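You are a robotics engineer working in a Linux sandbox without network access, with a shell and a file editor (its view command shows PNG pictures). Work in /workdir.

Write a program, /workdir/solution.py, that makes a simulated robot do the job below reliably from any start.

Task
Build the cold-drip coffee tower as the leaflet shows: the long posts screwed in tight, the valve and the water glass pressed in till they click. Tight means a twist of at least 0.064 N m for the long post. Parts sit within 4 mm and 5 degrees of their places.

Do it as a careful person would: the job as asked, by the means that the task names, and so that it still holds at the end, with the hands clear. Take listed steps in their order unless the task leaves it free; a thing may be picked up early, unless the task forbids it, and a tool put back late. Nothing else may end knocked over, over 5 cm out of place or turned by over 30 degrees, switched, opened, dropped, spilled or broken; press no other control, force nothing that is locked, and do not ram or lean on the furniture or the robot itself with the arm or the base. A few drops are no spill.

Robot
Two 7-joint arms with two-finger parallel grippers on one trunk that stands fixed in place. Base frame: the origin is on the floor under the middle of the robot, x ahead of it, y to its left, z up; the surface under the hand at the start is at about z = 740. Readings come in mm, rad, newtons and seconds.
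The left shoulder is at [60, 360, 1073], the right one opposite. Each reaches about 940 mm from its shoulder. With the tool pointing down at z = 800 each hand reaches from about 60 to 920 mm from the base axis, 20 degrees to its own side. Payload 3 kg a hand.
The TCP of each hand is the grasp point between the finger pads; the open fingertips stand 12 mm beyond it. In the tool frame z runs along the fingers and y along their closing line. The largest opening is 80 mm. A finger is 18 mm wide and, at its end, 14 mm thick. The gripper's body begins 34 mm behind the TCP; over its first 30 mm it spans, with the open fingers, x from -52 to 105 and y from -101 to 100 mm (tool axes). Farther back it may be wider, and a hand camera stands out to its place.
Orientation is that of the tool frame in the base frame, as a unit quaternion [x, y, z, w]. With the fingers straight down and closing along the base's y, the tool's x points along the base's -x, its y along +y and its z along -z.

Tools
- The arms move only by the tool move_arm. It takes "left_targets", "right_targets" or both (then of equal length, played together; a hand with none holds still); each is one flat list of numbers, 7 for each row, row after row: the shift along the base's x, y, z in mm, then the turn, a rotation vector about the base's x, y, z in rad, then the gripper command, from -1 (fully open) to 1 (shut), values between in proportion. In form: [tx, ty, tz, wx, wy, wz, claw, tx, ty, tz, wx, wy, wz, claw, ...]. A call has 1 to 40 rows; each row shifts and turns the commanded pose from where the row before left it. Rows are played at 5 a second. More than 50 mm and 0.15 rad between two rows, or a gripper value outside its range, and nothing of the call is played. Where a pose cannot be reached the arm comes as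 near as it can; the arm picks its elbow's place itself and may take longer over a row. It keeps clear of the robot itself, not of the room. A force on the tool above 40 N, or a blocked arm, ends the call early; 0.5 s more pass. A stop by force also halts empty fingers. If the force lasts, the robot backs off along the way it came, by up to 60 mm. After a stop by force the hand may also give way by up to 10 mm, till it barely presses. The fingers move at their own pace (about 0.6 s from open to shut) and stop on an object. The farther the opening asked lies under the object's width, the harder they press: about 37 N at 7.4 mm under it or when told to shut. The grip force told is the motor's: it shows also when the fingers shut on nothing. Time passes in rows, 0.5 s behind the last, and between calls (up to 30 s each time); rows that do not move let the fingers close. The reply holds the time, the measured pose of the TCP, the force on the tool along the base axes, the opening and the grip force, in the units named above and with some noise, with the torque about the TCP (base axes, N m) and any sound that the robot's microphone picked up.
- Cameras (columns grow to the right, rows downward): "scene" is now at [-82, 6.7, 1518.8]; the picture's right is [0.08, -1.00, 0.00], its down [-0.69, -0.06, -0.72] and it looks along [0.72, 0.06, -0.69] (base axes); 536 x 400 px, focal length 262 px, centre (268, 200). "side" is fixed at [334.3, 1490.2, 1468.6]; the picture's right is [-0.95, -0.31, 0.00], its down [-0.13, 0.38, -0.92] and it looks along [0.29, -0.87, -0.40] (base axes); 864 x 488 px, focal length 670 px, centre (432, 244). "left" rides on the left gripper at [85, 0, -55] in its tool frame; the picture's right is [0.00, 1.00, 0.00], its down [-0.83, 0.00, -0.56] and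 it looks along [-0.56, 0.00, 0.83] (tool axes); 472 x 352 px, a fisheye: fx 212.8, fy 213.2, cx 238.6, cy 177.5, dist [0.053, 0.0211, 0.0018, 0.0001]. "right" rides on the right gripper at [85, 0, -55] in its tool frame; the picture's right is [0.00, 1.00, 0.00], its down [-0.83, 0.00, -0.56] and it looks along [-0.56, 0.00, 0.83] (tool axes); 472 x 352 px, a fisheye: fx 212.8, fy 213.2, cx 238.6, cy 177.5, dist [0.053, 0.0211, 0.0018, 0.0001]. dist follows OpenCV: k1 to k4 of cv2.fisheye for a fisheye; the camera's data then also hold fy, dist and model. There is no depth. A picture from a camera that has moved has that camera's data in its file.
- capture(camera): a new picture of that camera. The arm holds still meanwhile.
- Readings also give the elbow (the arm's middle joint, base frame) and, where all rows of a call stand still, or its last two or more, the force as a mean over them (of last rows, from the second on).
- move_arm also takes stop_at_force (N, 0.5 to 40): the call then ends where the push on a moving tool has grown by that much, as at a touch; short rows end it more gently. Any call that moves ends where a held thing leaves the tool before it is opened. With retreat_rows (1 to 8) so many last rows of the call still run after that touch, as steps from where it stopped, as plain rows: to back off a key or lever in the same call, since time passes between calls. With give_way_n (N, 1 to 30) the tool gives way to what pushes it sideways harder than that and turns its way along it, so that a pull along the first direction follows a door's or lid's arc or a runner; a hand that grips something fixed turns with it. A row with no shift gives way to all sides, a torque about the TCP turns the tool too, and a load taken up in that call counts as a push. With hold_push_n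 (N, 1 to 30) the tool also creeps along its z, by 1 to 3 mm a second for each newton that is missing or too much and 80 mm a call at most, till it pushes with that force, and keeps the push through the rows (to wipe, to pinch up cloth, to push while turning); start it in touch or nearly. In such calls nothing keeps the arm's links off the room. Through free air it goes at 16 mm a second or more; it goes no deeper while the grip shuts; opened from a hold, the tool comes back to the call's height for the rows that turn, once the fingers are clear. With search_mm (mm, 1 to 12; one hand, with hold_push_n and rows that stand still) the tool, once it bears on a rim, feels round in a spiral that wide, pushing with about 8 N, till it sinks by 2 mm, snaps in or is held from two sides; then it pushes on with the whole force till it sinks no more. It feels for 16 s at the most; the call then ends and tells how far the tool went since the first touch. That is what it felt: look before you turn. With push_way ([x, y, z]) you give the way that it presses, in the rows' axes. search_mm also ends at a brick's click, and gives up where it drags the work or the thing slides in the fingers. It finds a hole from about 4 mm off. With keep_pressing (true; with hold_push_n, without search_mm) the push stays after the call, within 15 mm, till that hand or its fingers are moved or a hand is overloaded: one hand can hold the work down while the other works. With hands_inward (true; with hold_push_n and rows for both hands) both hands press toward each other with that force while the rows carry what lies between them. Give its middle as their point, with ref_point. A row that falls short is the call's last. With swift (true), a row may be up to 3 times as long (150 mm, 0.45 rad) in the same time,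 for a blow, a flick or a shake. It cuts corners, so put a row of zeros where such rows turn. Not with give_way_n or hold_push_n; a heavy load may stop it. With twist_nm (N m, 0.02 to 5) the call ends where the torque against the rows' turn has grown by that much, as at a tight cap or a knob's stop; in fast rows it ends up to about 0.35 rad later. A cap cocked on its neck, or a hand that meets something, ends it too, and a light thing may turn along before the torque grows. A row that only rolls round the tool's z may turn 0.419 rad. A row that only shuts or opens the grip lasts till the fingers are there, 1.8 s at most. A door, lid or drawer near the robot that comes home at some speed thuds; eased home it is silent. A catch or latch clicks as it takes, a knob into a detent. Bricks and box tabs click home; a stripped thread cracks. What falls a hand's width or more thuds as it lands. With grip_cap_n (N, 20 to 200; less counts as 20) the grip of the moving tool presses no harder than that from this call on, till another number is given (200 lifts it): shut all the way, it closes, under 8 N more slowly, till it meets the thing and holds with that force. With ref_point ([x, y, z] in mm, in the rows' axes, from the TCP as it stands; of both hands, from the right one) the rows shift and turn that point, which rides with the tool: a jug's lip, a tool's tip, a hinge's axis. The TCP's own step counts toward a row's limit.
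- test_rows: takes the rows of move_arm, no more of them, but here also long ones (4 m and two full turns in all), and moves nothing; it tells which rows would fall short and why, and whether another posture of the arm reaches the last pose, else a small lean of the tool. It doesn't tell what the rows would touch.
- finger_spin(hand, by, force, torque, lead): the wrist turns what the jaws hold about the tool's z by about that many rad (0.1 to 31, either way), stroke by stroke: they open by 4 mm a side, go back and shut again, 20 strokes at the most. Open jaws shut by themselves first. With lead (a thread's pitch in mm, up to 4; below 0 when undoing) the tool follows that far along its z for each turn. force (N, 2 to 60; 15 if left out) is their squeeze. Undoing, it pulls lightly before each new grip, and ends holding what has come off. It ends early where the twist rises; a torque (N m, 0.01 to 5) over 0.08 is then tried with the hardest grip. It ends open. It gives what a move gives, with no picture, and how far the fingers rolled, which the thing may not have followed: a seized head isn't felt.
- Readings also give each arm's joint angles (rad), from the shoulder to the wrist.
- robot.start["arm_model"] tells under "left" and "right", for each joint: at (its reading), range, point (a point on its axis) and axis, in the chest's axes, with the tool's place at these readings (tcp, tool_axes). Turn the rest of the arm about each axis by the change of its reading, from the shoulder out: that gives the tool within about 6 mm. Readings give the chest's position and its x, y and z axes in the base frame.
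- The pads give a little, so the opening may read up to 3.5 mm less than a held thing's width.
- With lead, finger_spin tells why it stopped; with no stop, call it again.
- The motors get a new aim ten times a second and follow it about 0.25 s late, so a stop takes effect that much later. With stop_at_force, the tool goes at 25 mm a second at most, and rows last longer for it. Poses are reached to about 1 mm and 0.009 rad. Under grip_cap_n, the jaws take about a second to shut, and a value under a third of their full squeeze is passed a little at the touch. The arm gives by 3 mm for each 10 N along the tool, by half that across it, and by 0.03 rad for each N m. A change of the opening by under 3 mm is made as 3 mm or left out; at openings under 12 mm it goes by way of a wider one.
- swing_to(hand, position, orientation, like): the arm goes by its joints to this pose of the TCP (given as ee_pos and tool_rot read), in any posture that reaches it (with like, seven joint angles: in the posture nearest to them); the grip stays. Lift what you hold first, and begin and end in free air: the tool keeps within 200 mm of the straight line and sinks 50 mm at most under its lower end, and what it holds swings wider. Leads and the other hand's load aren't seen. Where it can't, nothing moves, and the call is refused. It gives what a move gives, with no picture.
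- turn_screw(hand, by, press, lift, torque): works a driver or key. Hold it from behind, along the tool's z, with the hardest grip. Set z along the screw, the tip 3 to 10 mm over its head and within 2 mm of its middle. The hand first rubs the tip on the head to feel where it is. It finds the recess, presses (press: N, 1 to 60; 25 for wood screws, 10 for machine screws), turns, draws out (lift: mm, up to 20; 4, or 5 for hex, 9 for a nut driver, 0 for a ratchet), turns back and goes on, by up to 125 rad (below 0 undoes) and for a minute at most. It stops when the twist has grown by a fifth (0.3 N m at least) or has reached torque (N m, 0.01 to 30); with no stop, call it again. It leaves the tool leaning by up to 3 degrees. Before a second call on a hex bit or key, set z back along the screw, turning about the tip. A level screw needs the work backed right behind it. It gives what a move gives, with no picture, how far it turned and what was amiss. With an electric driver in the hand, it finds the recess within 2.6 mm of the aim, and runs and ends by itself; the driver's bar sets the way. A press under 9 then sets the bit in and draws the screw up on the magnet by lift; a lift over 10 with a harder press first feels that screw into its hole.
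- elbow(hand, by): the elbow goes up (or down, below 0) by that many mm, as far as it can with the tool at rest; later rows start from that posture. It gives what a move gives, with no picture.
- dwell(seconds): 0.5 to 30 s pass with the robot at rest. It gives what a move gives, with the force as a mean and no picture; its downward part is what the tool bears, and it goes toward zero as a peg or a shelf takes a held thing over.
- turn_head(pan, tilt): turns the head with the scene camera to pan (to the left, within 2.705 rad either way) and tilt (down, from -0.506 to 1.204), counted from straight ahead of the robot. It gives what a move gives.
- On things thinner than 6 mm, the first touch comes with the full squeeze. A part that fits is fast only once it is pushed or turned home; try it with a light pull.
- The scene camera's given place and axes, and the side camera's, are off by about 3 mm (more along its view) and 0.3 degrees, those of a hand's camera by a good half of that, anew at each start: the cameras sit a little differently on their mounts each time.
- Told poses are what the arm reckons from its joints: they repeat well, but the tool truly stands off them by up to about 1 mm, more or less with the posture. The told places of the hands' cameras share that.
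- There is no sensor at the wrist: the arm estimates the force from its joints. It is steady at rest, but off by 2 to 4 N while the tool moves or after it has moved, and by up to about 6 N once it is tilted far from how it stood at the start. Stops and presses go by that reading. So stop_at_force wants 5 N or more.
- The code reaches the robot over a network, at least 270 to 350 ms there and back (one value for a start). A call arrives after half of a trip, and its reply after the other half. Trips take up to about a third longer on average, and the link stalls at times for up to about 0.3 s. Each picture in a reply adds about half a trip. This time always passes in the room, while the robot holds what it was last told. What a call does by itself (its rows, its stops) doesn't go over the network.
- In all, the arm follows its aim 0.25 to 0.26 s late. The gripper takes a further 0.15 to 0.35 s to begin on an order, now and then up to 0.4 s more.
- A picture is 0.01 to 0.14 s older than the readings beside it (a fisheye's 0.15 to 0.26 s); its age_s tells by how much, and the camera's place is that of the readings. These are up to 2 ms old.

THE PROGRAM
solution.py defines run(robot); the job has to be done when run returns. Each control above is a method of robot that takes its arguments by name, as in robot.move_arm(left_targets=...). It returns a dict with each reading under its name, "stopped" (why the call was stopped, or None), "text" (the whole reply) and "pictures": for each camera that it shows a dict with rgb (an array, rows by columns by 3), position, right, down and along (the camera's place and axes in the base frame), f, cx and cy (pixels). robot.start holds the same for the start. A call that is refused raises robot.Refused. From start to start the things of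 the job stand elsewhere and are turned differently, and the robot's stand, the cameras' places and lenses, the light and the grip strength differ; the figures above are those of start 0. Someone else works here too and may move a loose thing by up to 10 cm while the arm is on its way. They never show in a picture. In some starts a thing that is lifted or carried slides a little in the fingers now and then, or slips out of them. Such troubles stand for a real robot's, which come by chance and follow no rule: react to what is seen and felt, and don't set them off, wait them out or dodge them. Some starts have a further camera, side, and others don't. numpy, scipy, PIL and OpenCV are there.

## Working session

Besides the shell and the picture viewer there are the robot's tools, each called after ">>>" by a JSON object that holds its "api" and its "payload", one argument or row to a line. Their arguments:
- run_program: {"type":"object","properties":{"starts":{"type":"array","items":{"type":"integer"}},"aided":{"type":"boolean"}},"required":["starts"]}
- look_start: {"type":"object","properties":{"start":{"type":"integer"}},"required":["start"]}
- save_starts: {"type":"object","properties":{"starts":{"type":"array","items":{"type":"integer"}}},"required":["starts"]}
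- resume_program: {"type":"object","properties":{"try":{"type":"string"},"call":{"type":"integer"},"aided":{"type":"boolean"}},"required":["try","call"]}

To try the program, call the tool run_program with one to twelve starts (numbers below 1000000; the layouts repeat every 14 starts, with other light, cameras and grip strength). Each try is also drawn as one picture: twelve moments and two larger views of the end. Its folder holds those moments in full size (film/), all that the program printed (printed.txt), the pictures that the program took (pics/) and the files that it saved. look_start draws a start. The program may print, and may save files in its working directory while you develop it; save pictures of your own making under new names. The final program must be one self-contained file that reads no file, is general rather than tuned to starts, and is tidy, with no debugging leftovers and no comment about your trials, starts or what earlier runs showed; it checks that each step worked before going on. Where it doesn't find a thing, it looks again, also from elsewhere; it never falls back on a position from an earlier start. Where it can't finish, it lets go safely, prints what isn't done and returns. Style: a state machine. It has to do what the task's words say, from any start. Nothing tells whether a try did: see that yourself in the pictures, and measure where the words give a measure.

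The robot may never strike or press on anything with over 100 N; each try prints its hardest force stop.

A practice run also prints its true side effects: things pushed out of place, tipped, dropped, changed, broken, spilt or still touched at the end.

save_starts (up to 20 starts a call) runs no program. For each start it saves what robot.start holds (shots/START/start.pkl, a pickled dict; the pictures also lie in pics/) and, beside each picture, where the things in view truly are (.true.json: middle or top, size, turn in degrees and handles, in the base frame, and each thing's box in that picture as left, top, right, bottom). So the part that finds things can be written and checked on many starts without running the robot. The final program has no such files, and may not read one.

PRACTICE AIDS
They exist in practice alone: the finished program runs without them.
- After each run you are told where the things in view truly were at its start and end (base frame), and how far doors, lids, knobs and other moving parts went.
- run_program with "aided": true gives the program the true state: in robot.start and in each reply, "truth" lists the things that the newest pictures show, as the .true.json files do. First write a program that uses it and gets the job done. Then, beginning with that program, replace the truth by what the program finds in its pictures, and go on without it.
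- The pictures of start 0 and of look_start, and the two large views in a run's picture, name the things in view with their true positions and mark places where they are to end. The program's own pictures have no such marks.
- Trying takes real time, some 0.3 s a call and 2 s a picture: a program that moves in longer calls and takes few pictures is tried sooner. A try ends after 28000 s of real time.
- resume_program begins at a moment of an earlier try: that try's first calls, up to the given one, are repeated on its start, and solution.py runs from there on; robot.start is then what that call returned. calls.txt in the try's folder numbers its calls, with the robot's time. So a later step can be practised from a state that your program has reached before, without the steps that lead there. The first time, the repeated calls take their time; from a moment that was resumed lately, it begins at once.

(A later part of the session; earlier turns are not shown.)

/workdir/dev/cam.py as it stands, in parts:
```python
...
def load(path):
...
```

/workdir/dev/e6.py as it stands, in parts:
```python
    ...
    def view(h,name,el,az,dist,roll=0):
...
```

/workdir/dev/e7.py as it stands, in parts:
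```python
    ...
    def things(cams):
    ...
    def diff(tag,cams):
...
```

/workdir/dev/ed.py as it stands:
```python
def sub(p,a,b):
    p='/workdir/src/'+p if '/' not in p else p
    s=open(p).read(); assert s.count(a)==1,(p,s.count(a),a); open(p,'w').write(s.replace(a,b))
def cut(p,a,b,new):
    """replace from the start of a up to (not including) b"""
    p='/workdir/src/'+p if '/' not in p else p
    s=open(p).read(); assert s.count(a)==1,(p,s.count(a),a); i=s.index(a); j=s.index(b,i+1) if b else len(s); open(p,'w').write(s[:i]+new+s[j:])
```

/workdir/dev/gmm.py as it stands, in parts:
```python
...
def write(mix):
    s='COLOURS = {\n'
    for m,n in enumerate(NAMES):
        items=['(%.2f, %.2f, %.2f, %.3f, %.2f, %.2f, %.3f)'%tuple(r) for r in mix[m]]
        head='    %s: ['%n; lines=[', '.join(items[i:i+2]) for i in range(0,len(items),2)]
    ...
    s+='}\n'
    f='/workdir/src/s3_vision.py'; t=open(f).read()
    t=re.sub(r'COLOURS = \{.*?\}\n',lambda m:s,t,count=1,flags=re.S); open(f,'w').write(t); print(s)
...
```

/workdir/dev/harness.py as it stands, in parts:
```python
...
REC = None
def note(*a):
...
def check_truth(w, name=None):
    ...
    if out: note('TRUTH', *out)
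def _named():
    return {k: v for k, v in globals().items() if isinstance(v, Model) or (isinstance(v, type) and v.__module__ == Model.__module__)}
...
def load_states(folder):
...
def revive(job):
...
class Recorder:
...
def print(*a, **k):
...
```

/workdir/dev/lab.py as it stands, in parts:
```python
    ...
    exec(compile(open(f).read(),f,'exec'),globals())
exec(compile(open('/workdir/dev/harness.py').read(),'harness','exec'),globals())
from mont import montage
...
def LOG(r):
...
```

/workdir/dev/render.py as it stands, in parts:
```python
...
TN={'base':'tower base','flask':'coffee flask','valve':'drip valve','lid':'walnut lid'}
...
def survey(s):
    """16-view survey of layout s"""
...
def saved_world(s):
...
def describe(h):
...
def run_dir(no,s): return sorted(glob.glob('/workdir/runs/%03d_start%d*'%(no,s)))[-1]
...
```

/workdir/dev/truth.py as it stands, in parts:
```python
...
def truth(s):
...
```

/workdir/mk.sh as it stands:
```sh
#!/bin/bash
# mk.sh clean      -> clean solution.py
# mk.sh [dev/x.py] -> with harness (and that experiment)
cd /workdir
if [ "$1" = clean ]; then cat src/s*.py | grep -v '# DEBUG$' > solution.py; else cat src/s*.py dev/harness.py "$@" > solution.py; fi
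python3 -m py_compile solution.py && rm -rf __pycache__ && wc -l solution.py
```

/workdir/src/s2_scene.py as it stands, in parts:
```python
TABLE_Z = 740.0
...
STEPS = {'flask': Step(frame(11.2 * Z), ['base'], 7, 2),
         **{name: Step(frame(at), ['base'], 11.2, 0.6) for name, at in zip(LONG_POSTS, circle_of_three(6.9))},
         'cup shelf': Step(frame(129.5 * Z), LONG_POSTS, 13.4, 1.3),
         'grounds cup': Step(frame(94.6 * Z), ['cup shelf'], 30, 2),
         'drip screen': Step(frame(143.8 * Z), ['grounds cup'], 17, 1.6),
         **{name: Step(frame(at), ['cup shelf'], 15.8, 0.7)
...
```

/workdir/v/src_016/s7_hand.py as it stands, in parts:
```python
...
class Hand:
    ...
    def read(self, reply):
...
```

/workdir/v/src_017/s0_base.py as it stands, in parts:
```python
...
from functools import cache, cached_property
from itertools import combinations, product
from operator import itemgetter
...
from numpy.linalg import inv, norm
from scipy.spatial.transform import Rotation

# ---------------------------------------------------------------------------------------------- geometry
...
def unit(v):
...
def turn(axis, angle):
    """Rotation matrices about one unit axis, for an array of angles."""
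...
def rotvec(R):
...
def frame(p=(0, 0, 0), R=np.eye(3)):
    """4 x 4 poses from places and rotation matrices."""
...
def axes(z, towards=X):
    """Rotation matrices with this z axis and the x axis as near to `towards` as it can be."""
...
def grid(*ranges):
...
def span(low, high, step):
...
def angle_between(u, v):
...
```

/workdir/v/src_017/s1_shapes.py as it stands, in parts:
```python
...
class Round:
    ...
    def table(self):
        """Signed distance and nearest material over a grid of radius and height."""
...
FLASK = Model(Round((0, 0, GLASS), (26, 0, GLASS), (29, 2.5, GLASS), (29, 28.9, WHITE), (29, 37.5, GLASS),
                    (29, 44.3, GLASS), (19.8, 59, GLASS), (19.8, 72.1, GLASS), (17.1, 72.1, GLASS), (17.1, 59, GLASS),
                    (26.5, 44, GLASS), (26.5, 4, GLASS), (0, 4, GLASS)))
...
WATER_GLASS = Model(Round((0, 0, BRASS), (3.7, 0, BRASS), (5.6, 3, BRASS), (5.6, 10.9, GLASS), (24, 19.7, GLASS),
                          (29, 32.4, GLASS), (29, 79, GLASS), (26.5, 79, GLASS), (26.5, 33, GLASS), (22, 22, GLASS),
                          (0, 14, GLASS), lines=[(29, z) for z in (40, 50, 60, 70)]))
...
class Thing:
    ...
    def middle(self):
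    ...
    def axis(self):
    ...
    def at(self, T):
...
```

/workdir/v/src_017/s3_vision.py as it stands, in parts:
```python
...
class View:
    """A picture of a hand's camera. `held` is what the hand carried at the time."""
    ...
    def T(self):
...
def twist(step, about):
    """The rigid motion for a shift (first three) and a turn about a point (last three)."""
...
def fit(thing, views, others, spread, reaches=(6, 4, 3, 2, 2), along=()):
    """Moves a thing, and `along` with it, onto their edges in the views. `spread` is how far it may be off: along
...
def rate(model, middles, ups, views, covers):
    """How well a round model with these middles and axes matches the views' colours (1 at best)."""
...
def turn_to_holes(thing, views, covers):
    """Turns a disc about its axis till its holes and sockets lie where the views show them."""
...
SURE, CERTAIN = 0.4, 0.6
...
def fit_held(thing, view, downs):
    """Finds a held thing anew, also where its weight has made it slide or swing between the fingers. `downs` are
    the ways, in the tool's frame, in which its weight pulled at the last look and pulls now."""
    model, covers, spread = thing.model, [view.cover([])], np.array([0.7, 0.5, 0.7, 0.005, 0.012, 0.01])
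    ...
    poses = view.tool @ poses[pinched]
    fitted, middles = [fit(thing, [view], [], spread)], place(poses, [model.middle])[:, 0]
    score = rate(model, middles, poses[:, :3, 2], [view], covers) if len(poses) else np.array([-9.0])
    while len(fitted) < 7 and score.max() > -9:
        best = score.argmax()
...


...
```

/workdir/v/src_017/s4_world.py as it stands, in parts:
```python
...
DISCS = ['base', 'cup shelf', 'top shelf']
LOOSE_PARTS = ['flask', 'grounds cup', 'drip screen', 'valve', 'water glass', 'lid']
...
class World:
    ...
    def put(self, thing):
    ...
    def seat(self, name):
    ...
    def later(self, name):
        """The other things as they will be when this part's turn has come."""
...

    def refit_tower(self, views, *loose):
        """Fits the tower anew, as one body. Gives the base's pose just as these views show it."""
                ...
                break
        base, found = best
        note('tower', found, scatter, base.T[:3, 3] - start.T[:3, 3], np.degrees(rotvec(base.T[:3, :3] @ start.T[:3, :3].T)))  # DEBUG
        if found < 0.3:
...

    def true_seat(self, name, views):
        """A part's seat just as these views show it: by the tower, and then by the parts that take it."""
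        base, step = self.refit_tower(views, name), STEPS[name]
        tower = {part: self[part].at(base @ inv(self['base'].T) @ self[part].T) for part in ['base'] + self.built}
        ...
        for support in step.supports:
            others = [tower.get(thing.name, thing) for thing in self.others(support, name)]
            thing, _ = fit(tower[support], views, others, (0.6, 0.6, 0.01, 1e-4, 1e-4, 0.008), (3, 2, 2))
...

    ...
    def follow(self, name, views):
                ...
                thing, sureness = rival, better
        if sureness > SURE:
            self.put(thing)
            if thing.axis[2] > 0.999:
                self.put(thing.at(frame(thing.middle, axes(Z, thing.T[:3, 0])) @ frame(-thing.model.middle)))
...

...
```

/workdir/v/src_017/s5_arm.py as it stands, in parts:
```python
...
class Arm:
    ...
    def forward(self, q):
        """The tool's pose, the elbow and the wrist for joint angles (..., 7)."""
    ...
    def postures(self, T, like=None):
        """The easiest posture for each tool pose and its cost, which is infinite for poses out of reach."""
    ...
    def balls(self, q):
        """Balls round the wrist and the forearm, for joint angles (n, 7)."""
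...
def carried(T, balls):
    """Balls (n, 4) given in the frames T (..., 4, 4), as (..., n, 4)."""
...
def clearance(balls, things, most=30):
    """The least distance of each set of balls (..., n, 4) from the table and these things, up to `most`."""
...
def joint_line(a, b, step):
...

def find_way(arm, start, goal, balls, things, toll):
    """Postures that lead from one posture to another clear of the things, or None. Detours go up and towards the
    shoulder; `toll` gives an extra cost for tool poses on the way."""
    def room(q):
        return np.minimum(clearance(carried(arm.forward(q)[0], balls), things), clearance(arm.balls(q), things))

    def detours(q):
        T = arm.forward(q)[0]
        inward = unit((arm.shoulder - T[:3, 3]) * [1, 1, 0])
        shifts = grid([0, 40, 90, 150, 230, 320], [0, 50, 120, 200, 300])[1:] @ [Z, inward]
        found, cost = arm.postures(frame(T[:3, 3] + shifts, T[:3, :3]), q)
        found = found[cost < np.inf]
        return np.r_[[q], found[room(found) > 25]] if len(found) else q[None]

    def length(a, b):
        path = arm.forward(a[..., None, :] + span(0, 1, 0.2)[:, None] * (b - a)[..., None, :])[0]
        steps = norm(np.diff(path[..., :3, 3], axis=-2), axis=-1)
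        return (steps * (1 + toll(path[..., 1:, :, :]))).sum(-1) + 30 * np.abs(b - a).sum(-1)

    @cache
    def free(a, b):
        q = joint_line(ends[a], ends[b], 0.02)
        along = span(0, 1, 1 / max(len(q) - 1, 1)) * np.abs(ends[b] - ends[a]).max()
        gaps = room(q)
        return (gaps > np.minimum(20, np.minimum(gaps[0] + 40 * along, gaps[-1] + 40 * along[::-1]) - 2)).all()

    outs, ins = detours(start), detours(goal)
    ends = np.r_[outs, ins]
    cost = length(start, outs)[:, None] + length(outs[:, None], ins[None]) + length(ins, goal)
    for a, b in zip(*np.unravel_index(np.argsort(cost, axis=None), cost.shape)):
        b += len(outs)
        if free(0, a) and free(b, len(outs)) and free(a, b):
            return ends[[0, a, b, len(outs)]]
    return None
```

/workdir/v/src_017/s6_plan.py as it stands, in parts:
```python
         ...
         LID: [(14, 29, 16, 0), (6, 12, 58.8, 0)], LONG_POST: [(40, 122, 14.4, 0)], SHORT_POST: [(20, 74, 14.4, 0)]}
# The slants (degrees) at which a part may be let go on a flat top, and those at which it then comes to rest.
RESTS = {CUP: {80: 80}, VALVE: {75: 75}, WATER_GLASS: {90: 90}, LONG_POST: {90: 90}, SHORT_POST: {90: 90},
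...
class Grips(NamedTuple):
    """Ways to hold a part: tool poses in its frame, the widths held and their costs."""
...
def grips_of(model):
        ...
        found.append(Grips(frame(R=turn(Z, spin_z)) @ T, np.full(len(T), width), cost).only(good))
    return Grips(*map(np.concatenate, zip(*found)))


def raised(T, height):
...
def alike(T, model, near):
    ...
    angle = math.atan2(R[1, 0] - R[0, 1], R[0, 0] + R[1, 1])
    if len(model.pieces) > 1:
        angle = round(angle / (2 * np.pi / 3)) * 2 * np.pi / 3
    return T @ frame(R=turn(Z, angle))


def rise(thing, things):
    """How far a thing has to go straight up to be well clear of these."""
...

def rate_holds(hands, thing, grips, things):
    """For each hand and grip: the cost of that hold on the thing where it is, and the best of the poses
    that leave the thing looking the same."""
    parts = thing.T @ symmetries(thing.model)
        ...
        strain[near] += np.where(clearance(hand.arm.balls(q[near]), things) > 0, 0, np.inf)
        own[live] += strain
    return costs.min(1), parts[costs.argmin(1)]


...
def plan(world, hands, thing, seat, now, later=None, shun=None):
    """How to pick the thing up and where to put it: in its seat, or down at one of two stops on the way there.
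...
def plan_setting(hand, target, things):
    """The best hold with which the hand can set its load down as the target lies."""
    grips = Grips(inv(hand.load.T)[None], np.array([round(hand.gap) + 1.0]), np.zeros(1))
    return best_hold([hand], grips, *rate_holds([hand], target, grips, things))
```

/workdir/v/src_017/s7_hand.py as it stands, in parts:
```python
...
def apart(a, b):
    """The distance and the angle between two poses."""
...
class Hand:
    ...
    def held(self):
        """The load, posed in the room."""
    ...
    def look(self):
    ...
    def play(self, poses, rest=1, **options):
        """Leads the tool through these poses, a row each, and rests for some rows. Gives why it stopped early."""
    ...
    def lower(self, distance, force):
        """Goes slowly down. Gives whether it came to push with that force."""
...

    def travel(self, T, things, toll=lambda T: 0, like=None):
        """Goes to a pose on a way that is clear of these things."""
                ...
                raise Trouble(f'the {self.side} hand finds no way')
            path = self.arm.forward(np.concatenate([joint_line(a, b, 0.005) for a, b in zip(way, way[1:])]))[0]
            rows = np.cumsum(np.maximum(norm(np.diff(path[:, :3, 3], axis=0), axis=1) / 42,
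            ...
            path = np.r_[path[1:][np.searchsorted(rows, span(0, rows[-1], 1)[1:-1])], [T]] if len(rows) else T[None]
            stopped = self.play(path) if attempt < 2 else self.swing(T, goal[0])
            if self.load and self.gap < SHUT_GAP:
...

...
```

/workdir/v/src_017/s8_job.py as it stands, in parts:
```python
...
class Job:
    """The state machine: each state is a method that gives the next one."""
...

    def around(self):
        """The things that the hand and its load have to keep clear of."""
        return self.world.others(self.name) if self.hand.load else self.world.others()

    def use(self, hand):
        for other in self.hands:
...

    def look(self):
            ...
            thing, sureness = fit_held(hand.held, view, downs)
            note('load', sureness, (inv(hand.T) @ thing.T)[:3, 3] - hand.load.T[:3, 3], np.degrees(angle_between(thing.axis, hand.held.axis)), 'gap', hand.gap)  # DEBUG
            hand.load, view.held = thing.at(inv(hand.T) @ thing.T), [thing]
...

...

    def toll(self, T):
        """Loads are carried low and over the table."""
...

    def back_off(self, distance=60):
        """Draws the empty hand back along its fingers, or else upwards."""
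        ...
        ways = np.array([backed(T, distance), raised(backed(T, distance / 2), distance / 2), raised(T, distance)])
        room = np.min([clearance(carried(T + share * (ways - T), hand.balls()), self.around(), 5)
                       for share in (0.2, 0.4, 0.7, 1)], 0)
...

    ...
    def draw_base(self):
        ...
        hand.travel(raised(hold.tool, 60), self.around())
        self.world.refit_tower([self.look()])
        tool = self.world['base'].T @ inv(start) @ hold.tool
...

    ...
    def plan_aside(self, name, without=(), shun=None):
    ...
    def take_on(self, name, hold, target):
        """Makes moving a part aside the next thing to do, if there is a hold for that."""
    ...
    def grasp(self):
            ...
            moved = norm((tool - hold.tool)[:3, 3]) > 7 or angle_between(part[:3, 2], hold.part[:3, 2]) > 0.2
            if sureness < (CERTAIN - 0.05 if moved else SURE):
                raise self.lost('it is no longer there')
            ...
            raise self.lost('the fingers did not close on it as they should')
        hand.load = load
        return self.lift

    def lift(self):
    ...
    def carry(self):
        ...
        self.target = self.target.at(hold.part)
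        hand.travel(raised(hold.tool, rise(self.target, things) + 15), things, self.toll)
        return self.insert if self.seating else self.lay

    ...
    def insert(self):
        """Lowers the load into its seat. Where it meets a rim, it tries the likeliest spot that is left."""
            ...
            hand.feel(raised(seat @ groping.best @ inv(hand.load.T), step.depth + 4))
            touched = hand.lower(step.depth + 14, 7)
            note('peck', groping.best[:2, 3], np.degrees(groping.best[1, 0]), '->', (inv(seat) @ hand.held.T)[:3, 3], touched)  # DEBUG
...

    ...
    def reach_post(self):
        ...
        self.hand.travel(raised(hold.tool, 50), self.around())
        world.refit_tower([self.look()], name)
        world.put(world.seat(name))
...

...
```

View /workdir/v/hv.png

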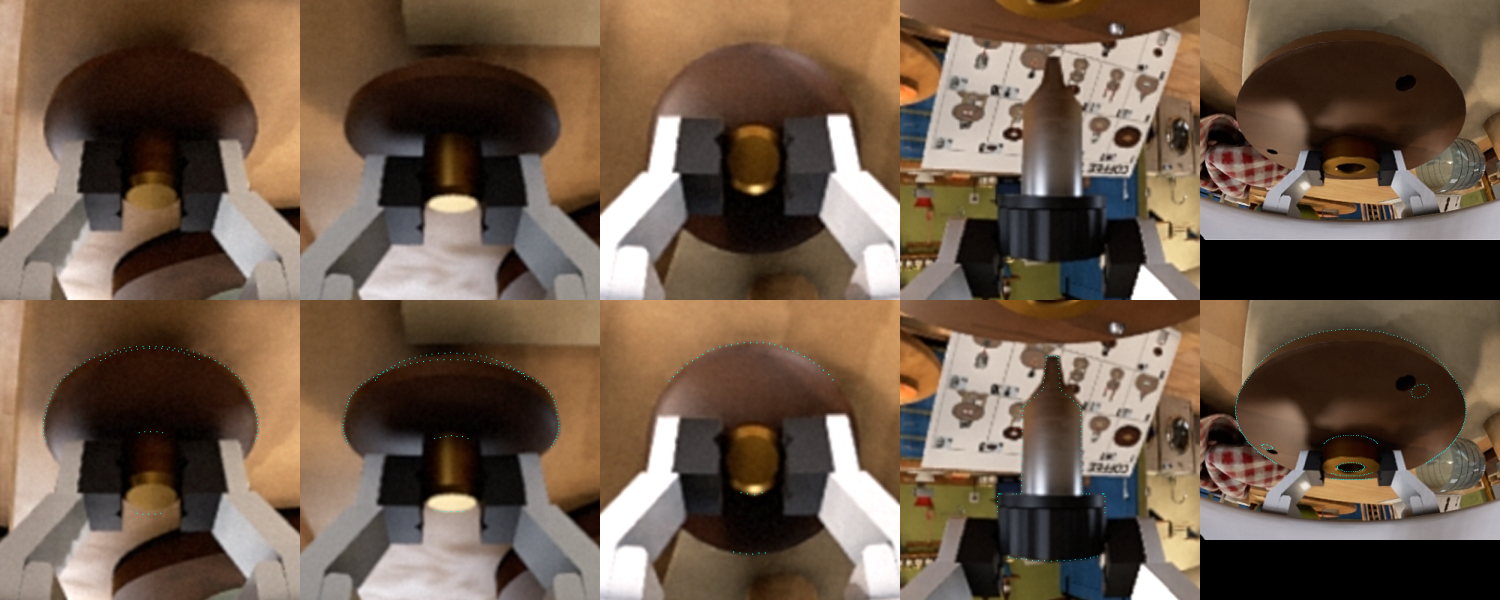

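```bash
cd /workdir/dev; cat > /tmp/d1.py <<'EOF'
from render import *
st=load_states(run_dir(17,3))
n,_,job=[x for x in st if x[0]==470 and x[1]=='carry'][0]; revive(job); h=job.hand; things=job.around()
hold=plan_setting(h,job.target,things); t=job.target.at(hold.part); T=raised(hold.tool,rise(t,things)+15)
g,c=h.arm.postures(T[None]); print(h.q,g,c,T[:3,3],h.T[:3,3],rise(t,things))
for q in (h.q,g[0]): print(clearance(carried(h.arm.forward(q[None])[0],h.balls()),things),clearance(h.arm.balls(q[None]),things))
print(h.arm.postures(hold.tool[None]))
EOF
PYTHONPATH=. python3 /tmp/d1.py
```

```text
Traceback (most recent call last):
  File "/tmp/d1.py", line 1, in <module>
    from render import *
  File "/workdir/dev/render.py", line 1, in <module>
    from lab import *
  File "/workdir/dev/lab.py", line 5, in <module>
    exec(compile(open(f).read(),f,'exec'),globals())
    ~~~~^^^^^^^^^^^^^^^^^^^^^^^^^^^^^^^^^^^^^^^^^^^^
  File "/workdir/src/s0_base.py", line 15, in <module>
    import cv2
ModuleNotFoundError: No module named 'cv2'
```

```bash
cd /workdir; cat > py <<'EOF'
#!/bin/bash
# run a script (or stdin) with dev/ on the path
cd /workdir/dev; PYTHONPATH=/workdir/dev:$PYTHONPATH OMP_NUM_THREADS=1 python3 "$@"
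EOF
chmod +x py; ./py /tmp/d1.py
```

```text
[ 0.43  0.96 -0.06  1.53 -0.1   0.12  0.21] [[ 0.11  0.72  0.57  1.58 -0.49 -0.07 -3.1 ]] [0.12] [ 731.58  121.14 1084.44] [782.93 -58.73 793.27] 22.0
[10.88] [30.]
[26.3] [30.]
(array([[ 0.16,  0.76,  0.51,  1.59, -0.48, -0.14, -3.1 ]]), array([0.12]))
```

```bash
cd /workdir; cat > /tmp/e2.py <<'EOF'
from ed import *
sub('s0_base.py',"from scipy.spatial.transform import Rotation\n","from scipy.sparse.csgraph import dijkstra\nfrom scipy.spatial.transform import Rotation\n")
cut('s5_arm.py',"def find_way(",None,'''def find_way(arm, start, goal, balls, things, toll):
    """Postures that lead from one posture to another clear of the things, or None. It is the cheapest way by
    stations round the two ends, where `toll` gives an extra cost for the tool's places."""
    def room(q):
        return np.minimum(clearance(carried(arm.forward(q)[0], balls), things), clearance(arm.balls(q), things))

    def stations(q):
        T = arm.forward(q)[0]
        near = grid([-30, 0, 30], [-30, 0, 30], [20, 50, 90])
        far = grid([-70, 0, 120, 240], [-150, 0, 150], [-240, -160, -80, 0, 40, 90, 160, 260])
        shifts = np.r_[near, far] @ axes(Z, arm.shoulder - T[:3, 3]).T
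        found, cost = arm.postures(frame(T[:3, 3] + shifts, T[:3, :3]), q)
        found = np.r_[[q], found[cost < np.inf]]
        return np.r_[[q], found[1:][room(found)[1:] > 25]]

    @cache
    def free(a, b, least):
        """Whether the way between two stations keeps a distance; at a cramped end it has to gain it steadily."""
        q = joint_line(nodes[a], nodes[b], 0.02)
        gain = 0.02 * np.arange(len(q)) * 2.5 * least
        needed = np.minimum(least, np.minimum(rooms[a] + gain, rooms[b] + gain[::-1]) - 2)
        return all((room(q[first::4]) > needed[first::4]).all() for first in range(min(4, len(q))))

    nodes = np.r_[stations(start), stations(goal)[::-1]]
    rooms, places, turns = room(nodes), arm.forward(nodes)[0][:, :3, 3], np.abs(nodes[:, None] - nodes)
    legs = places - places[:, None]
    tolls = np.mean([toll(places[:, None] + share * legs) for share in (0.1, 0.3, 0.5, 0.7, 0.9)], 0)
    for least in (22, 12):
        cost = (np.maximum(norm(legs, axis=-1), 300 * turns.max(-1)) + 30 * turns.sum(-1) + 25) * (1 + tolls)
        for _ in range(500):
            total, before = dijkstra(cost, indices=0, return_predecessors=True)
            if total[-1] == np.inf:
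                break
            way = [len(nodes) - 1]
            while way[0]:
                way.insert(0, before[way[0]])
            blocked = [(a, b) for a, b in pairwise(way) if not free(a, b, least)]
            if not blocked:
                return nodes[way]
            cost[tuple(np.transpose(blocked))] = np.inf
    return None


''')
sub('s0_base.py',"combinations, product","combinations, pairwise, product")
sub('s7_hand.py',"toll=lambda T: 0","toll=lambda places: 0")
sub('s7_hand.py',"for a, b in zip(way, way[1:])","for a, b in pairwise(way)")
cut('s8_job.py',"    def toll(self, T):","    def back_off",'''    def toll(self, places):
        """Loads are carried low and well within the table's front edge."""
        within = (places - self.world.table.T[:3, 3]) @ self.world.table.T[:3, 0]
        return np.maximum(places[..., 2] - TABLE_Z - 70, 0) / 30 + np.clip((60 - within) / 10, 0, 15)

''')
# the least turning among equal holds
sub('s6_plan.py','''def rate_holds(hands, thing, grips, things):
    """For each hand and grip: the cost of that hold on the thing where it is, and the best of the poses
    that leave the thing looking the same."""''','''def rate_holds(hands, thing, grips, things, toil=0.0):
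    """For each hand and grip: the cost of that hold on the thing where it is, and the best of the poses
    that leave the thing looking the same. `toil` is the cost of each radian that the joints have to go."""''')
sub('s6_plan.py',"        own[live] += strain\n","        own[live] += strain + toil * np.abs(q - hand.q).max(1)\n")
sub('s6_plan.py',"*rate_holds([hand], target, grips, things))","*rate_holds([hand], target, grips, things, 0.3))")
EOF
./py /tmp/e2.py; cat > dev/t13.py <<'EOF'
from render import *
for a in sys.argv[1:]:
  no,s=map(int,a.split(':')); st=load_states(run_dir(no,s)); log=LOG((no,s))
  for n,state,job in st:
    if state!='carry': continue
    revive(job); h=job.hand; things=job.around()
    hold=plan_setting(h,job.target,things)
    if not hold.hand: continue
    t=job.target.at(hold.part); T=raised(hold.tool,rise(t,things)+15)
    g,c=h.arm.postures(T[None]); t0=time.time(); way=find_way(h.arm,h.q,g[0],h.balls(),things,job.toll); dt=time.time()-t0
    if way is None: print(a,n,job.name,'NO WAY %.1fs'%dt); continue
    P=h.arm.forward(way)[0][:,:3,3]; old=len(log[n+1][1].get(h.side+'_targets',[]))//7
    rows=np.maximum(norm(np.diff(P,axis=0),axis=1)/42,np.abs(np.diff(way,axis=0)).max(1)/0.125).sum()
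    print(a,n,job.name,'%.1fs'%dt,'rows %d (was %d)'%(rows,old),'z',P[:,2].round().astype(int).tolist())
EOF
cd dev; ./par.sh t13.py "17:3" "17:2"
```

```text
17:3 49 flask 0.6s rows 5 (was 10) z [827, 877, 856]
17:3 70 long post 1 0.1s rows 6 (was 27) z [883, 914, 894]
17:3 152 long post 2 0.4s rows 10 (was 22) z [883, 903, 894, 914, 894]
17:3 210 long post 3 0.8s rows 13 (was 16) z [884, 924, 894]
17:3 268 cup shelf 1.2s rows 9 (was 23) z [784, 874, 921, 921]
17:3 290 grounds cup 1.0s rows 21 (was 23) z [828, 878, 1003, 953]
17:3 311 drip screen 0.6s rows 20 (was 18) z [785, 805, 982, 962]
17:3 333 short post 1 0.6s rows 8 (was 9) z [844, 934, 987]
17:3 354 short post 2 0.6s rows 8 (was 12) z [848, 1008, 986]
17:3 375 short post 3 0.3s rows 6 (was 9) z [841, 1001, 981]
17:3 397 top shelf 1.1s rows 11 (was 15) z [801, 821, 1018, 1018]
17:3 427 valve 1.6s rows 9 (was 9) z [771, 791, 795, 795]
17:3 446 valve 2.8s rows 17 (was 20) z [782, 802, 822, 1107, 1057]
17:3 470 water glass 1.2s rows 13 (was 2) z [793, 843, 1134, 1084]
17:3 472 water glass 2.9s rows 22 (was 2) z [803, 963, 843, 1104, 1084]
17:3 474 water glass 2.3s rows 17 (was 21) z [814, 904, 827, 807]
17:3 479 water glass 0.1s rows 7 (was 11) z [802, 822, 808]
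17:3 506 water glass 0.9s rows 12 (was 21) z [793, 833, 1100, 1080]
17:3 542 lid 2.4s rows 11 (was 40) z [791, 1168, 1118]
17:2 57 flask 0.6s rows 7 (was 24) z [827, 877, 856]
17:2 78 long post 1 0.2s rows 6 (was 15) z [884, 944, 894]
17:2 136 long post 2 0.1s rows 6 (was 13) z [885, 913, 893]
17:2 194 long post 3 1.5s rows 11 (was 29) z [885, 925, 984, 894]
17:2 252 cup shelf 1.4s rows 10 (was 19) z [782, 832, 918, 918]
17:2 273 grounds cup 4.5s rows 18 (was 24) z [788, 878, 994, 974, 954]
17:2 295 drip screen 0.5s rows 15 (was 25) z [798, 818, 992, 972]
17:2 317 drip screen 0.6s rows 14 (was 15) z [797, 817, 982, 962]
17:2 339 short post 1 0.3s rows 5 (was 8) z [848, 1006, 986]
17:2 360 short post 2 1.2s rows 10 (was 31) z [842, 892, 1030, 980]
17:2 381 short post 3 0.3s rows 7 (was 10) z [839, 929, 980]
17:2 403 top shelf 0.7s rows 12 (was 16) z [800, 840, 1018, 1018]
17:2 426 valve 0.4s rows 35 (was 37) z [804, 824, 791, 791]
17:2 445 valve 0.7s rows 16 (was 19) z [771, 791, 1077, 1057]
17:2 465 valve 0.7s rows 18 (was 20) z [778, 818, 818, 1103, 1053]
17:2 488 water glass 2.3s rows 13 (was 19) z [811, 851, 861, 999, 1099, 1079]
17:2 508 water glass 2.6s rows 15 (was 21) z [787, 837, 877, 1122, 1082]
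17:2 532 lid 2.1s rows 11 (was 18) z [791, 841, 1051, 1135, 1115]
```

```bash
cd /workdir; cat > /tmp/e3.py <<'EOF'
from ed import *
cut('s7_hand.py',"            path = self.arm.forward(np.concatenate([joint_line","            stopped = self.play(path) if","""            path = np.concatenate([self.leg(a, b) for a, b in pairwise(way)])
            path[-1] = T
""")
sub('s7_hand.py',"    def travel(self, T, things","""    def leg(self, a, b):
        \"\"\"The tool's poses, a row apart, as the joints go evenly from one posture to another.\"\"\"
        path = self.arm.forward(joint_line(a, b, 0.005))[0]
        rows = np.cumsum([max(np.divide(apart(*pair), (42, 0.125))) + 1e-6 for pair in pairwise(path)])
        return path[1:][np.searchsorted(rows, span(0, rows[-1], 1)[1:] - 1e-9)]

    def travel(self, T, things""")
# discs may turn in the grip
sub('s3_vision.py',"""    score = rate(model, middles, poses[:, :3, 2], [view], covers) if len(poses) else np.array([-9.0])
""","""    if len(model.pieces) > 1:
        fitted = [max(fitted[0], fit(turn_to_holes(fitted[0][0], [view], covers), [view], [], spread), key=itemgetter(1))]
    score = rate(model, middles, poses[:, :3, 2], [view], covers) if len(poses) else np.array([-9.0])
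""")
sub('s3_vision.py','''    """Finds a held thing anew, also where its weight has made it slide or swing between the fingers. `downs` are
    the ways, in the tool's frame, in which its weight pulled at the last look and pulls now."""''','''    """Finds a held thing anew, also where it has turned, slid or swung between the fingers. `downs` are the ways,
    in the tool's frame, in which its weight pulled at the last look and pulls now."""''')
cut('s4_world.py',"    def refit_tower(self, views, *loose):","        base, found = best",'''    def refit_tower(self, views):
        """Fits the tower anew, as one body. Gives the base's pose just as these views show it. Where a shelf in
        the hand hides the tower, its turn is left as it is."""
        others, start, rng, best = self.others('base', *self.built), self['base'], np.random.default_rng(0), (None, -1)
        turns = not any(thing.name in DISCS for view in views for thing in view.held)
        for scatter in (0, 1, 1, 1, 2, 2, 2):
            shake = twist(rng.normal(size=6) * [5, 5, 0, 0, 0, 0.08 * turns] * scatter, start.middle)
            base, *parts = (self[name].at(shake @ self[name].T) for name in ['base'] + self.built)
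            reaches = (18, 13, 9, 6, 4, 3, 2, 2) if scatter else (9, 6, 4, 3, 2, 2)
            base, found = fit(base, views, others, (4, 4, 1.5, 0.005, 0.005, 0.04 if turns else 0.001), reaches, parts)
            best = max(best, (base, found - 0.04 * bool(scatter)), key=itemgetter(1))
            if best[1] > 0.48:
                break
''')
sub('s4_world.py',"self.refit_tower(views, name), STEPS[name]","self.refit_tower(views), STEPS[name]")
sub('s4_world.py',"for thing in self.others(support, name)]","for thing in self.others(support)]")
sub('s8_job.py',"world.refit_tower([self.look()], name)","world.refit_tower([self.look()])")
cut('s8_job.py',"    def around(self):","    def use(self, hand):","")
s=open('/workdir/src/s8_job.py').read().replace('self.around()','self.world.others()'); open('/workdir/src/s8_job.py','w').write(s)
sub('s8_job.py',"        hand.load = load\n        return self.lift","        hand.load = load\n        del world.things[name]\n        return self.lift")
sub('s8_job.py',"if sureness < (CERTAIN - 0.05 if moved else SURE):","if sureness < (CERTAIN - 0.1 if moved else SURE - 0.07):")
sub('s8_job.py',"rise(self.target, things) + 15)","rise(self.target, things) + 22)")
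sub('s8_job.py',"touched = hand.lower(step.depth + 14, 7)","touched = hand.lower(step.depth + 14, 11 if name in DISCS else 7)")
sub('s8_job.py',"np.degrees(angle_between(thing.axis, hand.held.axis)), 'gap', hand.gap)","np.degrees(angle_between(thing.axis, hand.held.axis)), 'gap', hand.gap, against_truth(thing))")
sub('/workdir/dev/harness.py',"def _named():","""def against_truth(thing):
    if REC is None or not REC.truth: return ''
    tt = REC.truth['things'] if isinstance(REC.truth, dict) else REC.truth
    c = [t for t in tt if t['name'] == TN.get(thing.name, thing.name.rstrip(' 123'))]
    if not c: return ''
    t = min(c, key=lambda t: norm(thing.middle - t['centre'])); e = t['centre'] - thing.middle; d = t['tilt'] - np.degrees(angle_between(thing.axis, Z))
    yaw = (t['yaw'] + {'top shelf': 150}.get(thing.name, 90) - np.degrees(np.arctan2(thing.T[1, 0], thing.T[0, 0])) + 60) % 120 - 60 if thing.name in DISCS else 0
    return 'WRONG %s tilt %.0f yaw %.1f' % (e.round(1), d, yaw) if norm(e) > 3 or abs(d) > 3 or abs(yaw) > 1.3 else ''
def _named():""")
sub('s4_world.py',"np.degrees(rotvec(base.T[:3, :3] @ start.T[:3, :3].T)))  # DEBUG","np.degrees(rotvec(base.T[:3, :3] @ start.T[:3, :3].T)), against_truth(base))  # DEBUG")
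sub('s4_world.py',"        if sureness > SURE:\n            self.put(thing)\n            if thing.axis","        note('  followed', against_truth(thing)) if against_truth(thing) else None  # DEBUG\n        if sureness > SURE:\n            self.put(thing)\n            if thing.axis")
EOF
./py /tmp/e3.py; ./mk.sh; ./py undef.py | grep -v 'unused local'; cat > /tmp/d2.py <<'EOF'
from render import *
for s,k in ((6,0),(6,1),(2,0),(3,0),(10,0)):
  log=LOG((17,s)); st=load_states(run_dir(17,s))
  for name in ('top shelf','cup shelf'):
    xs=[x for x in st if x[1]=='lift' and x[2].name==name]
    if k>=len(xs): continue
    c,_,job=xs[k]; revive(job); h=job.hand; c+=1
    while log[c][0]!='capture': c+=1
    v=View(log[c][2]['pictures'][h.side],h.eye,h.gap); t=h.load.at(v.tool@h.load.T)
    t2,q=fit_held(t,v,np.array([-v.tool[2,:3]]*2)); tt=log[c][2]['truth']; tt=tt['things'] if isinstance(tt,dict) else tt
    tr=[x for x in tt if x['name']==name][0]
    print(s,name,'%.2f'%q,(tr['centre']-t2.middle),'yaw err %.1f'%((tr['yaw']+{'top shelf':150}.get(name,90)-np.degrees(np.arctan2(t2.T[1,0],t2.T[0,0]))+60)%120-60))
EOF
./py /tmp/d2.py; cat dev/t7.py dev/t6.py
```

```text
2091 solution.py
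undefined self in top
undefined experiment in resume
unused persistent_load
unused persistent_id
unused _tb
unused _tm
attrs? set()
6 top shelf 0.55 [-0.14 -0.2  -0.69] yaw err -0.1
6 cup shelf 0.50 [ 0.65 -0.64 -0.73] yaw err -0.1
 held [0.41 0.4 0.44 0.31 0.18 0.18 0.3 ] [0.6, 1.0, 0.4, 1.7, 10.9, 7.8, 2.0] True
6 top shelf 0.41 [-0.74 -0.65 -0.34] yaw err 2.0
2 top shelf 0.57 [ 0.72  0.3  -0.06] yaw err -0.2
2 cup shelf 0.46 [-0.2   0.16 -0.46] yaw err -0.4
3 top shelf 0.59 [ 0.32  0.31 -0.05] yaw err -0.1
3 cup shelf 0.59 [ 0.3  -0.17  0.39] yaw err 0.7
10 top shelf 0.60 [-0.16  0.72 -0.62] yaw err -0.5
10 cup shelf 0.53 [-0.33  0.32 -0.16] yaw err 0.2
from render import *
for s,n in ((0,'valve'),(12,'valve'),(4,'water glass'),(7,'water glass')):
    w,hands=saved_world(s); t=w[n]; g=grips_of(t.model)
    for tag,things in (('all',w.others(n)),('none',[])):
        c,parts=rate_holds(hands,t,g,things); h=best_hold(hands,g,c,parts)
        print(s,n,tag,(c<np.inf).sum(1),describe(h))
    for o in w.others(n):
        if norm(o.middle-t.middle)<220:
            c,parts=rate_holds(hands,t,g,[x for x in w.others(n) if x is not o]); print('    without',o.name,(c<np.inf).sum(1),end=';')
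    print()
    print('   dist',[round(norm((t.middle-h.arm.shoulder)[:2])) for h in hands], hands[0].arm.low.round(2), hands[0].arm.high.round(2))
from render import *
ims=[];lab=[]
for s,n in ((0,'valve'),(12,'valve'),(4,'water glass'),(7,'water glass')):
    V,eyes,_=survey(s); w,h=saved_world(s)
    near,_=best_views(w[n].middle,V,[],2)
    for v in near:
        uv,d=v.project(w[n].middle); im=np.pad(overlay(v,[w[n]],2,w.others()),((300,300),(300,300),(0,0))); u,vv=(uv*2).astype(int)+300
        ims.append(im[vv-170:vv+170,u-170:u+170]); lab.append('%d %s %s ax %s'%(s,n,w[n].middle.round(),w[n].axis.round(1)))
montage(ims,4,'/workdir/v/a.png',lab)
```

```bash
cd /workdir; ./py t6.py; ./py t7.py; ./py - <<'EOF'
from render import *
for s in (4,7):
    w,h=saved_world(s)
    print(s,{n:(t.middle.round().astype(int).tolist(),t.axis.round(2).tolist()) for n,t in w.things.items() if n in LOOSE_PARTS+['base','glass board','post board','leaflet','top shelf']})
    print([x.arm.shoulder.round() for x in h])
EOF
```

```text
0 valve all [0 0] NONE
0 valve none [179 195] r c0.0 tilt1 phi75 h56
    without base [0 0];    without glass board [0 0];    without flask [0 0];    without grounds cup [0 0];    without water glass [2 0];
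   dist [748, 738] [-2.86 -1.73 -2.86  0.1  -2.86 -0.58 -3.65] [2.86 1.73 2.86 3.04 2.86 3.12 2.08]
12 valve all [33 66] r c0.1 tilt12 phi-75 h42
12 valve none [ 36 154] r c0.0 tilt3 phi-75 h21
    without base [36 66];    without top shelf [33 66];    without glass board [33 80];    without flask [33 69];    without grounds cup [33 66];    without water glass [33 87];
   dist [841, 769] [-2.86 -1.73 -2.86  0.1  -2.86 -0.58 -3.65] [2.86 1.73 2.86 3.04 2.86 3.12 2.08]
4 water glass all [0 0] NONE
4 water glass none [ 0 58] r c0.6 tilt30 phi-90 h2
    without top shelf [0 0];    without glass board [ 0 52];
   dist [1002, 866] [-2.86 -1.73 -2.86  0.1  -2.86 -0.58 -3.65] [2.86 1.73 2.86 3.04 2.86 3.12 2.08]
7 water glass all [0 0] NONE
7 water glass none [0 0] NONE
    without base [0 0];    without lid [0 0];
   dist [897, 957] [-2.86 -1.73 -2.86  0.1  -2.86 -0.58 -3.65] [2.86 1.73 2.86 3.04 2.86 3.12 2.08]
4 {'base': ([729, 60, 749], [-0.0, -0.0, 1.0]), 'top shelf': ([778, -298, 774], [0.0, 0.0, 1.0]), 'post board': ([745, 370, 754], [-0.0, 0.0, 1.0]), 'glass board': ([726, -246, 769], [-0.0, 0.0, 1.0]), 'leaflet': ([1058, 387, 871], [-0.86, -0.14, 0.48]), 'flask': ([604, -112, 788], [0.0, 0.01, 1.0]), 'grounds cup': ([636, -234, 786], [0.0, 0.0, 1.0]), 'water glass': ([907, -176, 770], [-0.05, 1.0, -0.0]), 'valve': ([559, 30, 753], [0.77, 0.58, 0.26]), 'drip screen': ([560, -306, 762], [-0.3, 0.0, 0.95]), 'lid': ([756, 211, 761], [-0.09, -0.29, 0.95])}
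[array([  60.,  360., 1073.]), array([  60., -360., 1073.])]
7 {'base': ([728, 77, 749], [-0.0, 0.0, 1.0]), 'top shelf': ([822, -307, 774], [0.0, 0.0, 1.0]), 'post board': ([766, 381, 754], [0.0, 0.0, 1.0]), 'glass board': ([773, -252, 769], [-0.0, -0.0, 1.0]), 'leaflet': ([1062, 340, 871], [-0.87, 0.04, 0.48]), 'flask': ([627, -137, 783], [-0.28, 0.04, 0.96]), 'grounds cup': ([661, -403, 774], [-0.0, -0.01, 1.0]), 'water glass': ([911, 77, 769], [0.44, 0.9, -0.0]), 'valve': ([594, 56, 753], [-0.08, -0.97, 0.23]), 'drip screen': ([612, -210, 758], [0.01, 0.01, 1.0]), 'lid': ([887, 236, 760], [0.01, -0.27, 0.96])}
[array([  60.,  360., 1073.]), array([  60., -360., 1073.])]
```

View /workdir/v/a.png

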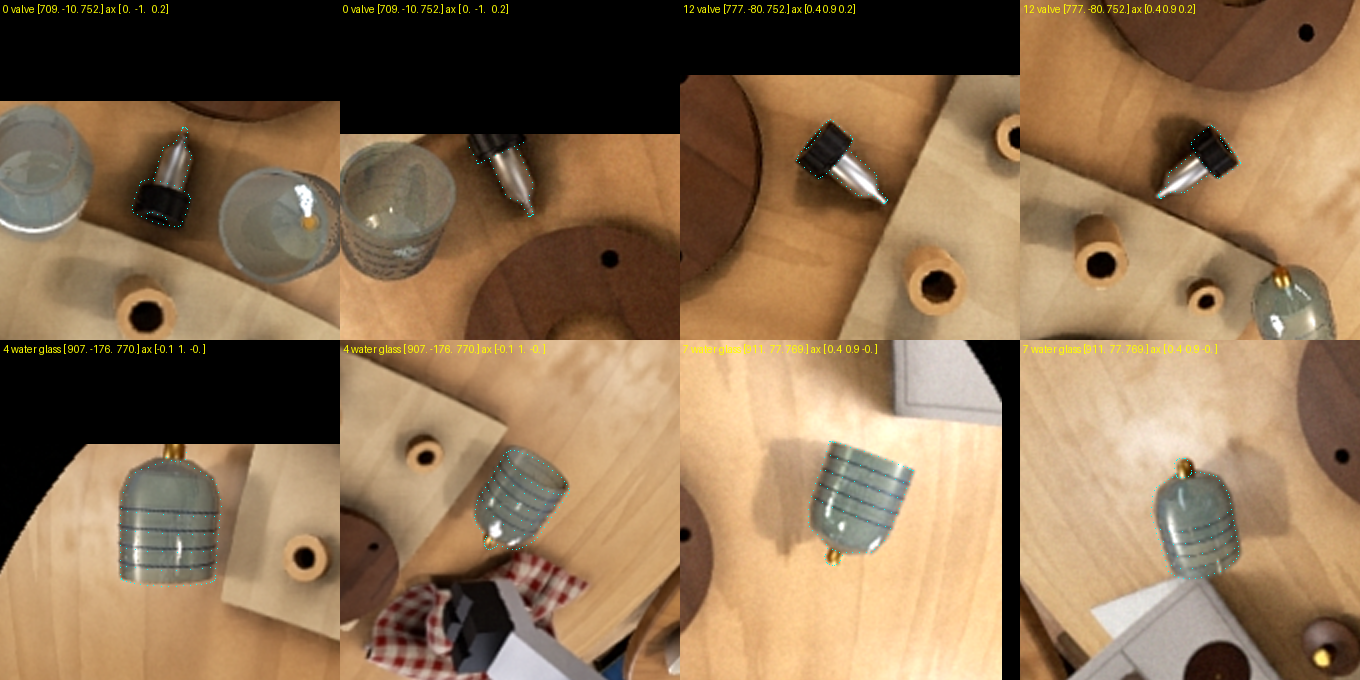

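```bash
cd /workdir; ./py - <<'EOF'
from render import *
w,hands=saved_world(7); h=hands[0]; g=w['water glass']; print(h.side)
out=unit((g.middle-h.arm.shoulder)*[1,1,0])
for z in (769,785,800,830):
    row=[]
    for tilt in (0,15,25,35,45,55,65,75):
        R=axes(out*np.sin(np.radians(tilt))-Z*np.cos(np.radians(tilt)),out)
        d=np.arange(780,960,2.); best=0
        for yaw in (0,np.pi):
            T=frame(h.arm.shoulder*[1,1,0]+d[:,None]*out+z*Z,R@turn(Z,yaw)); q,c=h.arm.postures(T)
            if (c<np.inf).any(): best=max(best,d[c<np.inf].max()); qq=q[c<np.inf][-1]; cc=c[c<np.inf][-1]
        row.append('%d:%d(c%.1f)'%(tilt,best,cc))
    print(z,*row)
print(qq)
EOF
grep -n "test_rows" -r /workdir/dev/*.py | head -3
```

```text
left
769 0:800(c2.4) 15:846(c2.7) 25:870(c3.7) 35:886(c4.0) 45:892(c3.0) 55:890(c3.3) 65:876(c3.4) 75:0(c3.4)
785 0:802(c2.3) 15:848(c2.2) 25:872(c2.4) 35:890(c3.7) 45:898(c3.5) 55:896(c3.2) 65:884(c3.3) 75:0(c3.3)
800 0:804(c2.5) 15:850(c2.0) 25:876(c3.3) 35:892(c2.4) 45:902(c3.1) 55:902(c3.4) 65:892(c3.7) 75:870(c4.1)
830 0:806(c2.2) 15:854(c2.1) 25:880(c2.4) 35:898(c2.2) 45:910(c3.3) 55:912(c3.8) 65:904(c3.7) 75:886(c4.2)
[ 0.33  1.63 -0.04  0.6   0.   -0.4   0.04]
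```

```bash
cd /workdir; cat > /tmp/e4.py <<'EOF'
from ed import *
sub('s6_plan.py',"# The slants (degrees)","""# Where a part may be pinched end to end, as a last resort: the heights of its two ends and how far off the axis.
ENDS = {WATER_GLASS: (17.3, 79, 31), FLASK: (0, 72, 20)}
# The slants (degrees)""")
sub('s6_plan.py',"    return Grips(*map(np.concatenate, zip(*found)))","""    if model in ENDS:
        low, high, aside = ENDS[model]
        T = frame((aside, 0, (low + high) / 2), axes(-X, np.array([Y, -Y])))
        found.append(Grips(T, np.full(2, high - low), np.full(2, 4.0)))
    return Grips(*map(np.concatenate, zip(*found)))""")
EOF
./py /tmp/e4.py; cat > dev/x3.py <<'EOF'


def run(robot):
    robot = Recorder(robot)
    job = Job(robot)
    job.survey()
    name = 'water glass'
    left = [2]

    def choose():
        check_truth(job.world, name) if name in job.world.things else None
        left[0] -= 1
        if name not in job.world.things: return job.search
        if left[0] < 0 or job.moves[name]:
            job.hand.look(); check_truth(job.world, name); return None
        job.name = name
        hold, target = job.plan_aside(name)
        print(describe(hold), target.middle, target.axis)
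        return job.grasp if job.take_on(name, hold, target) else None
    job.choose = choose
    job.run(choose)
EOF
./py - <<'EOF'
from render import *
for s in (4,7):
    w,hands=saved_world(s); n='water glass'
    hold,t=plan(w,hands,w[n],w.seat(n),w.others(n),w.later(n)); print(s,describe(hold),t.middle,t.axis)
    hold,t=plan(w,hands,w[n],w.seat(n),w.later(n)); print(s,'later',describe(hold),t.middle,t.axis)
EOF
```

```text
4 r c9.0 tilt30 phi90 h48 [ 642.36 -435.09  769.  ] [ 0.71 -0.71  0.  ]
4 later r c9.0 tilt30 phi90 h48 [ 766.15 -319.76  779.  ] [-0. -1.  0.]
7 l c10.1 tilt46 phi90 h48 [639.16 577.94 769.  ] [ 0.71 -0.71  0.  ]
7 later NONE [ 727.8    76.82 1018.7 ] [-0.  0.  1.]
```

```bash
cd /workdir; ./mk.sh dev/x3.py
```

```text
2118 solution.py
```

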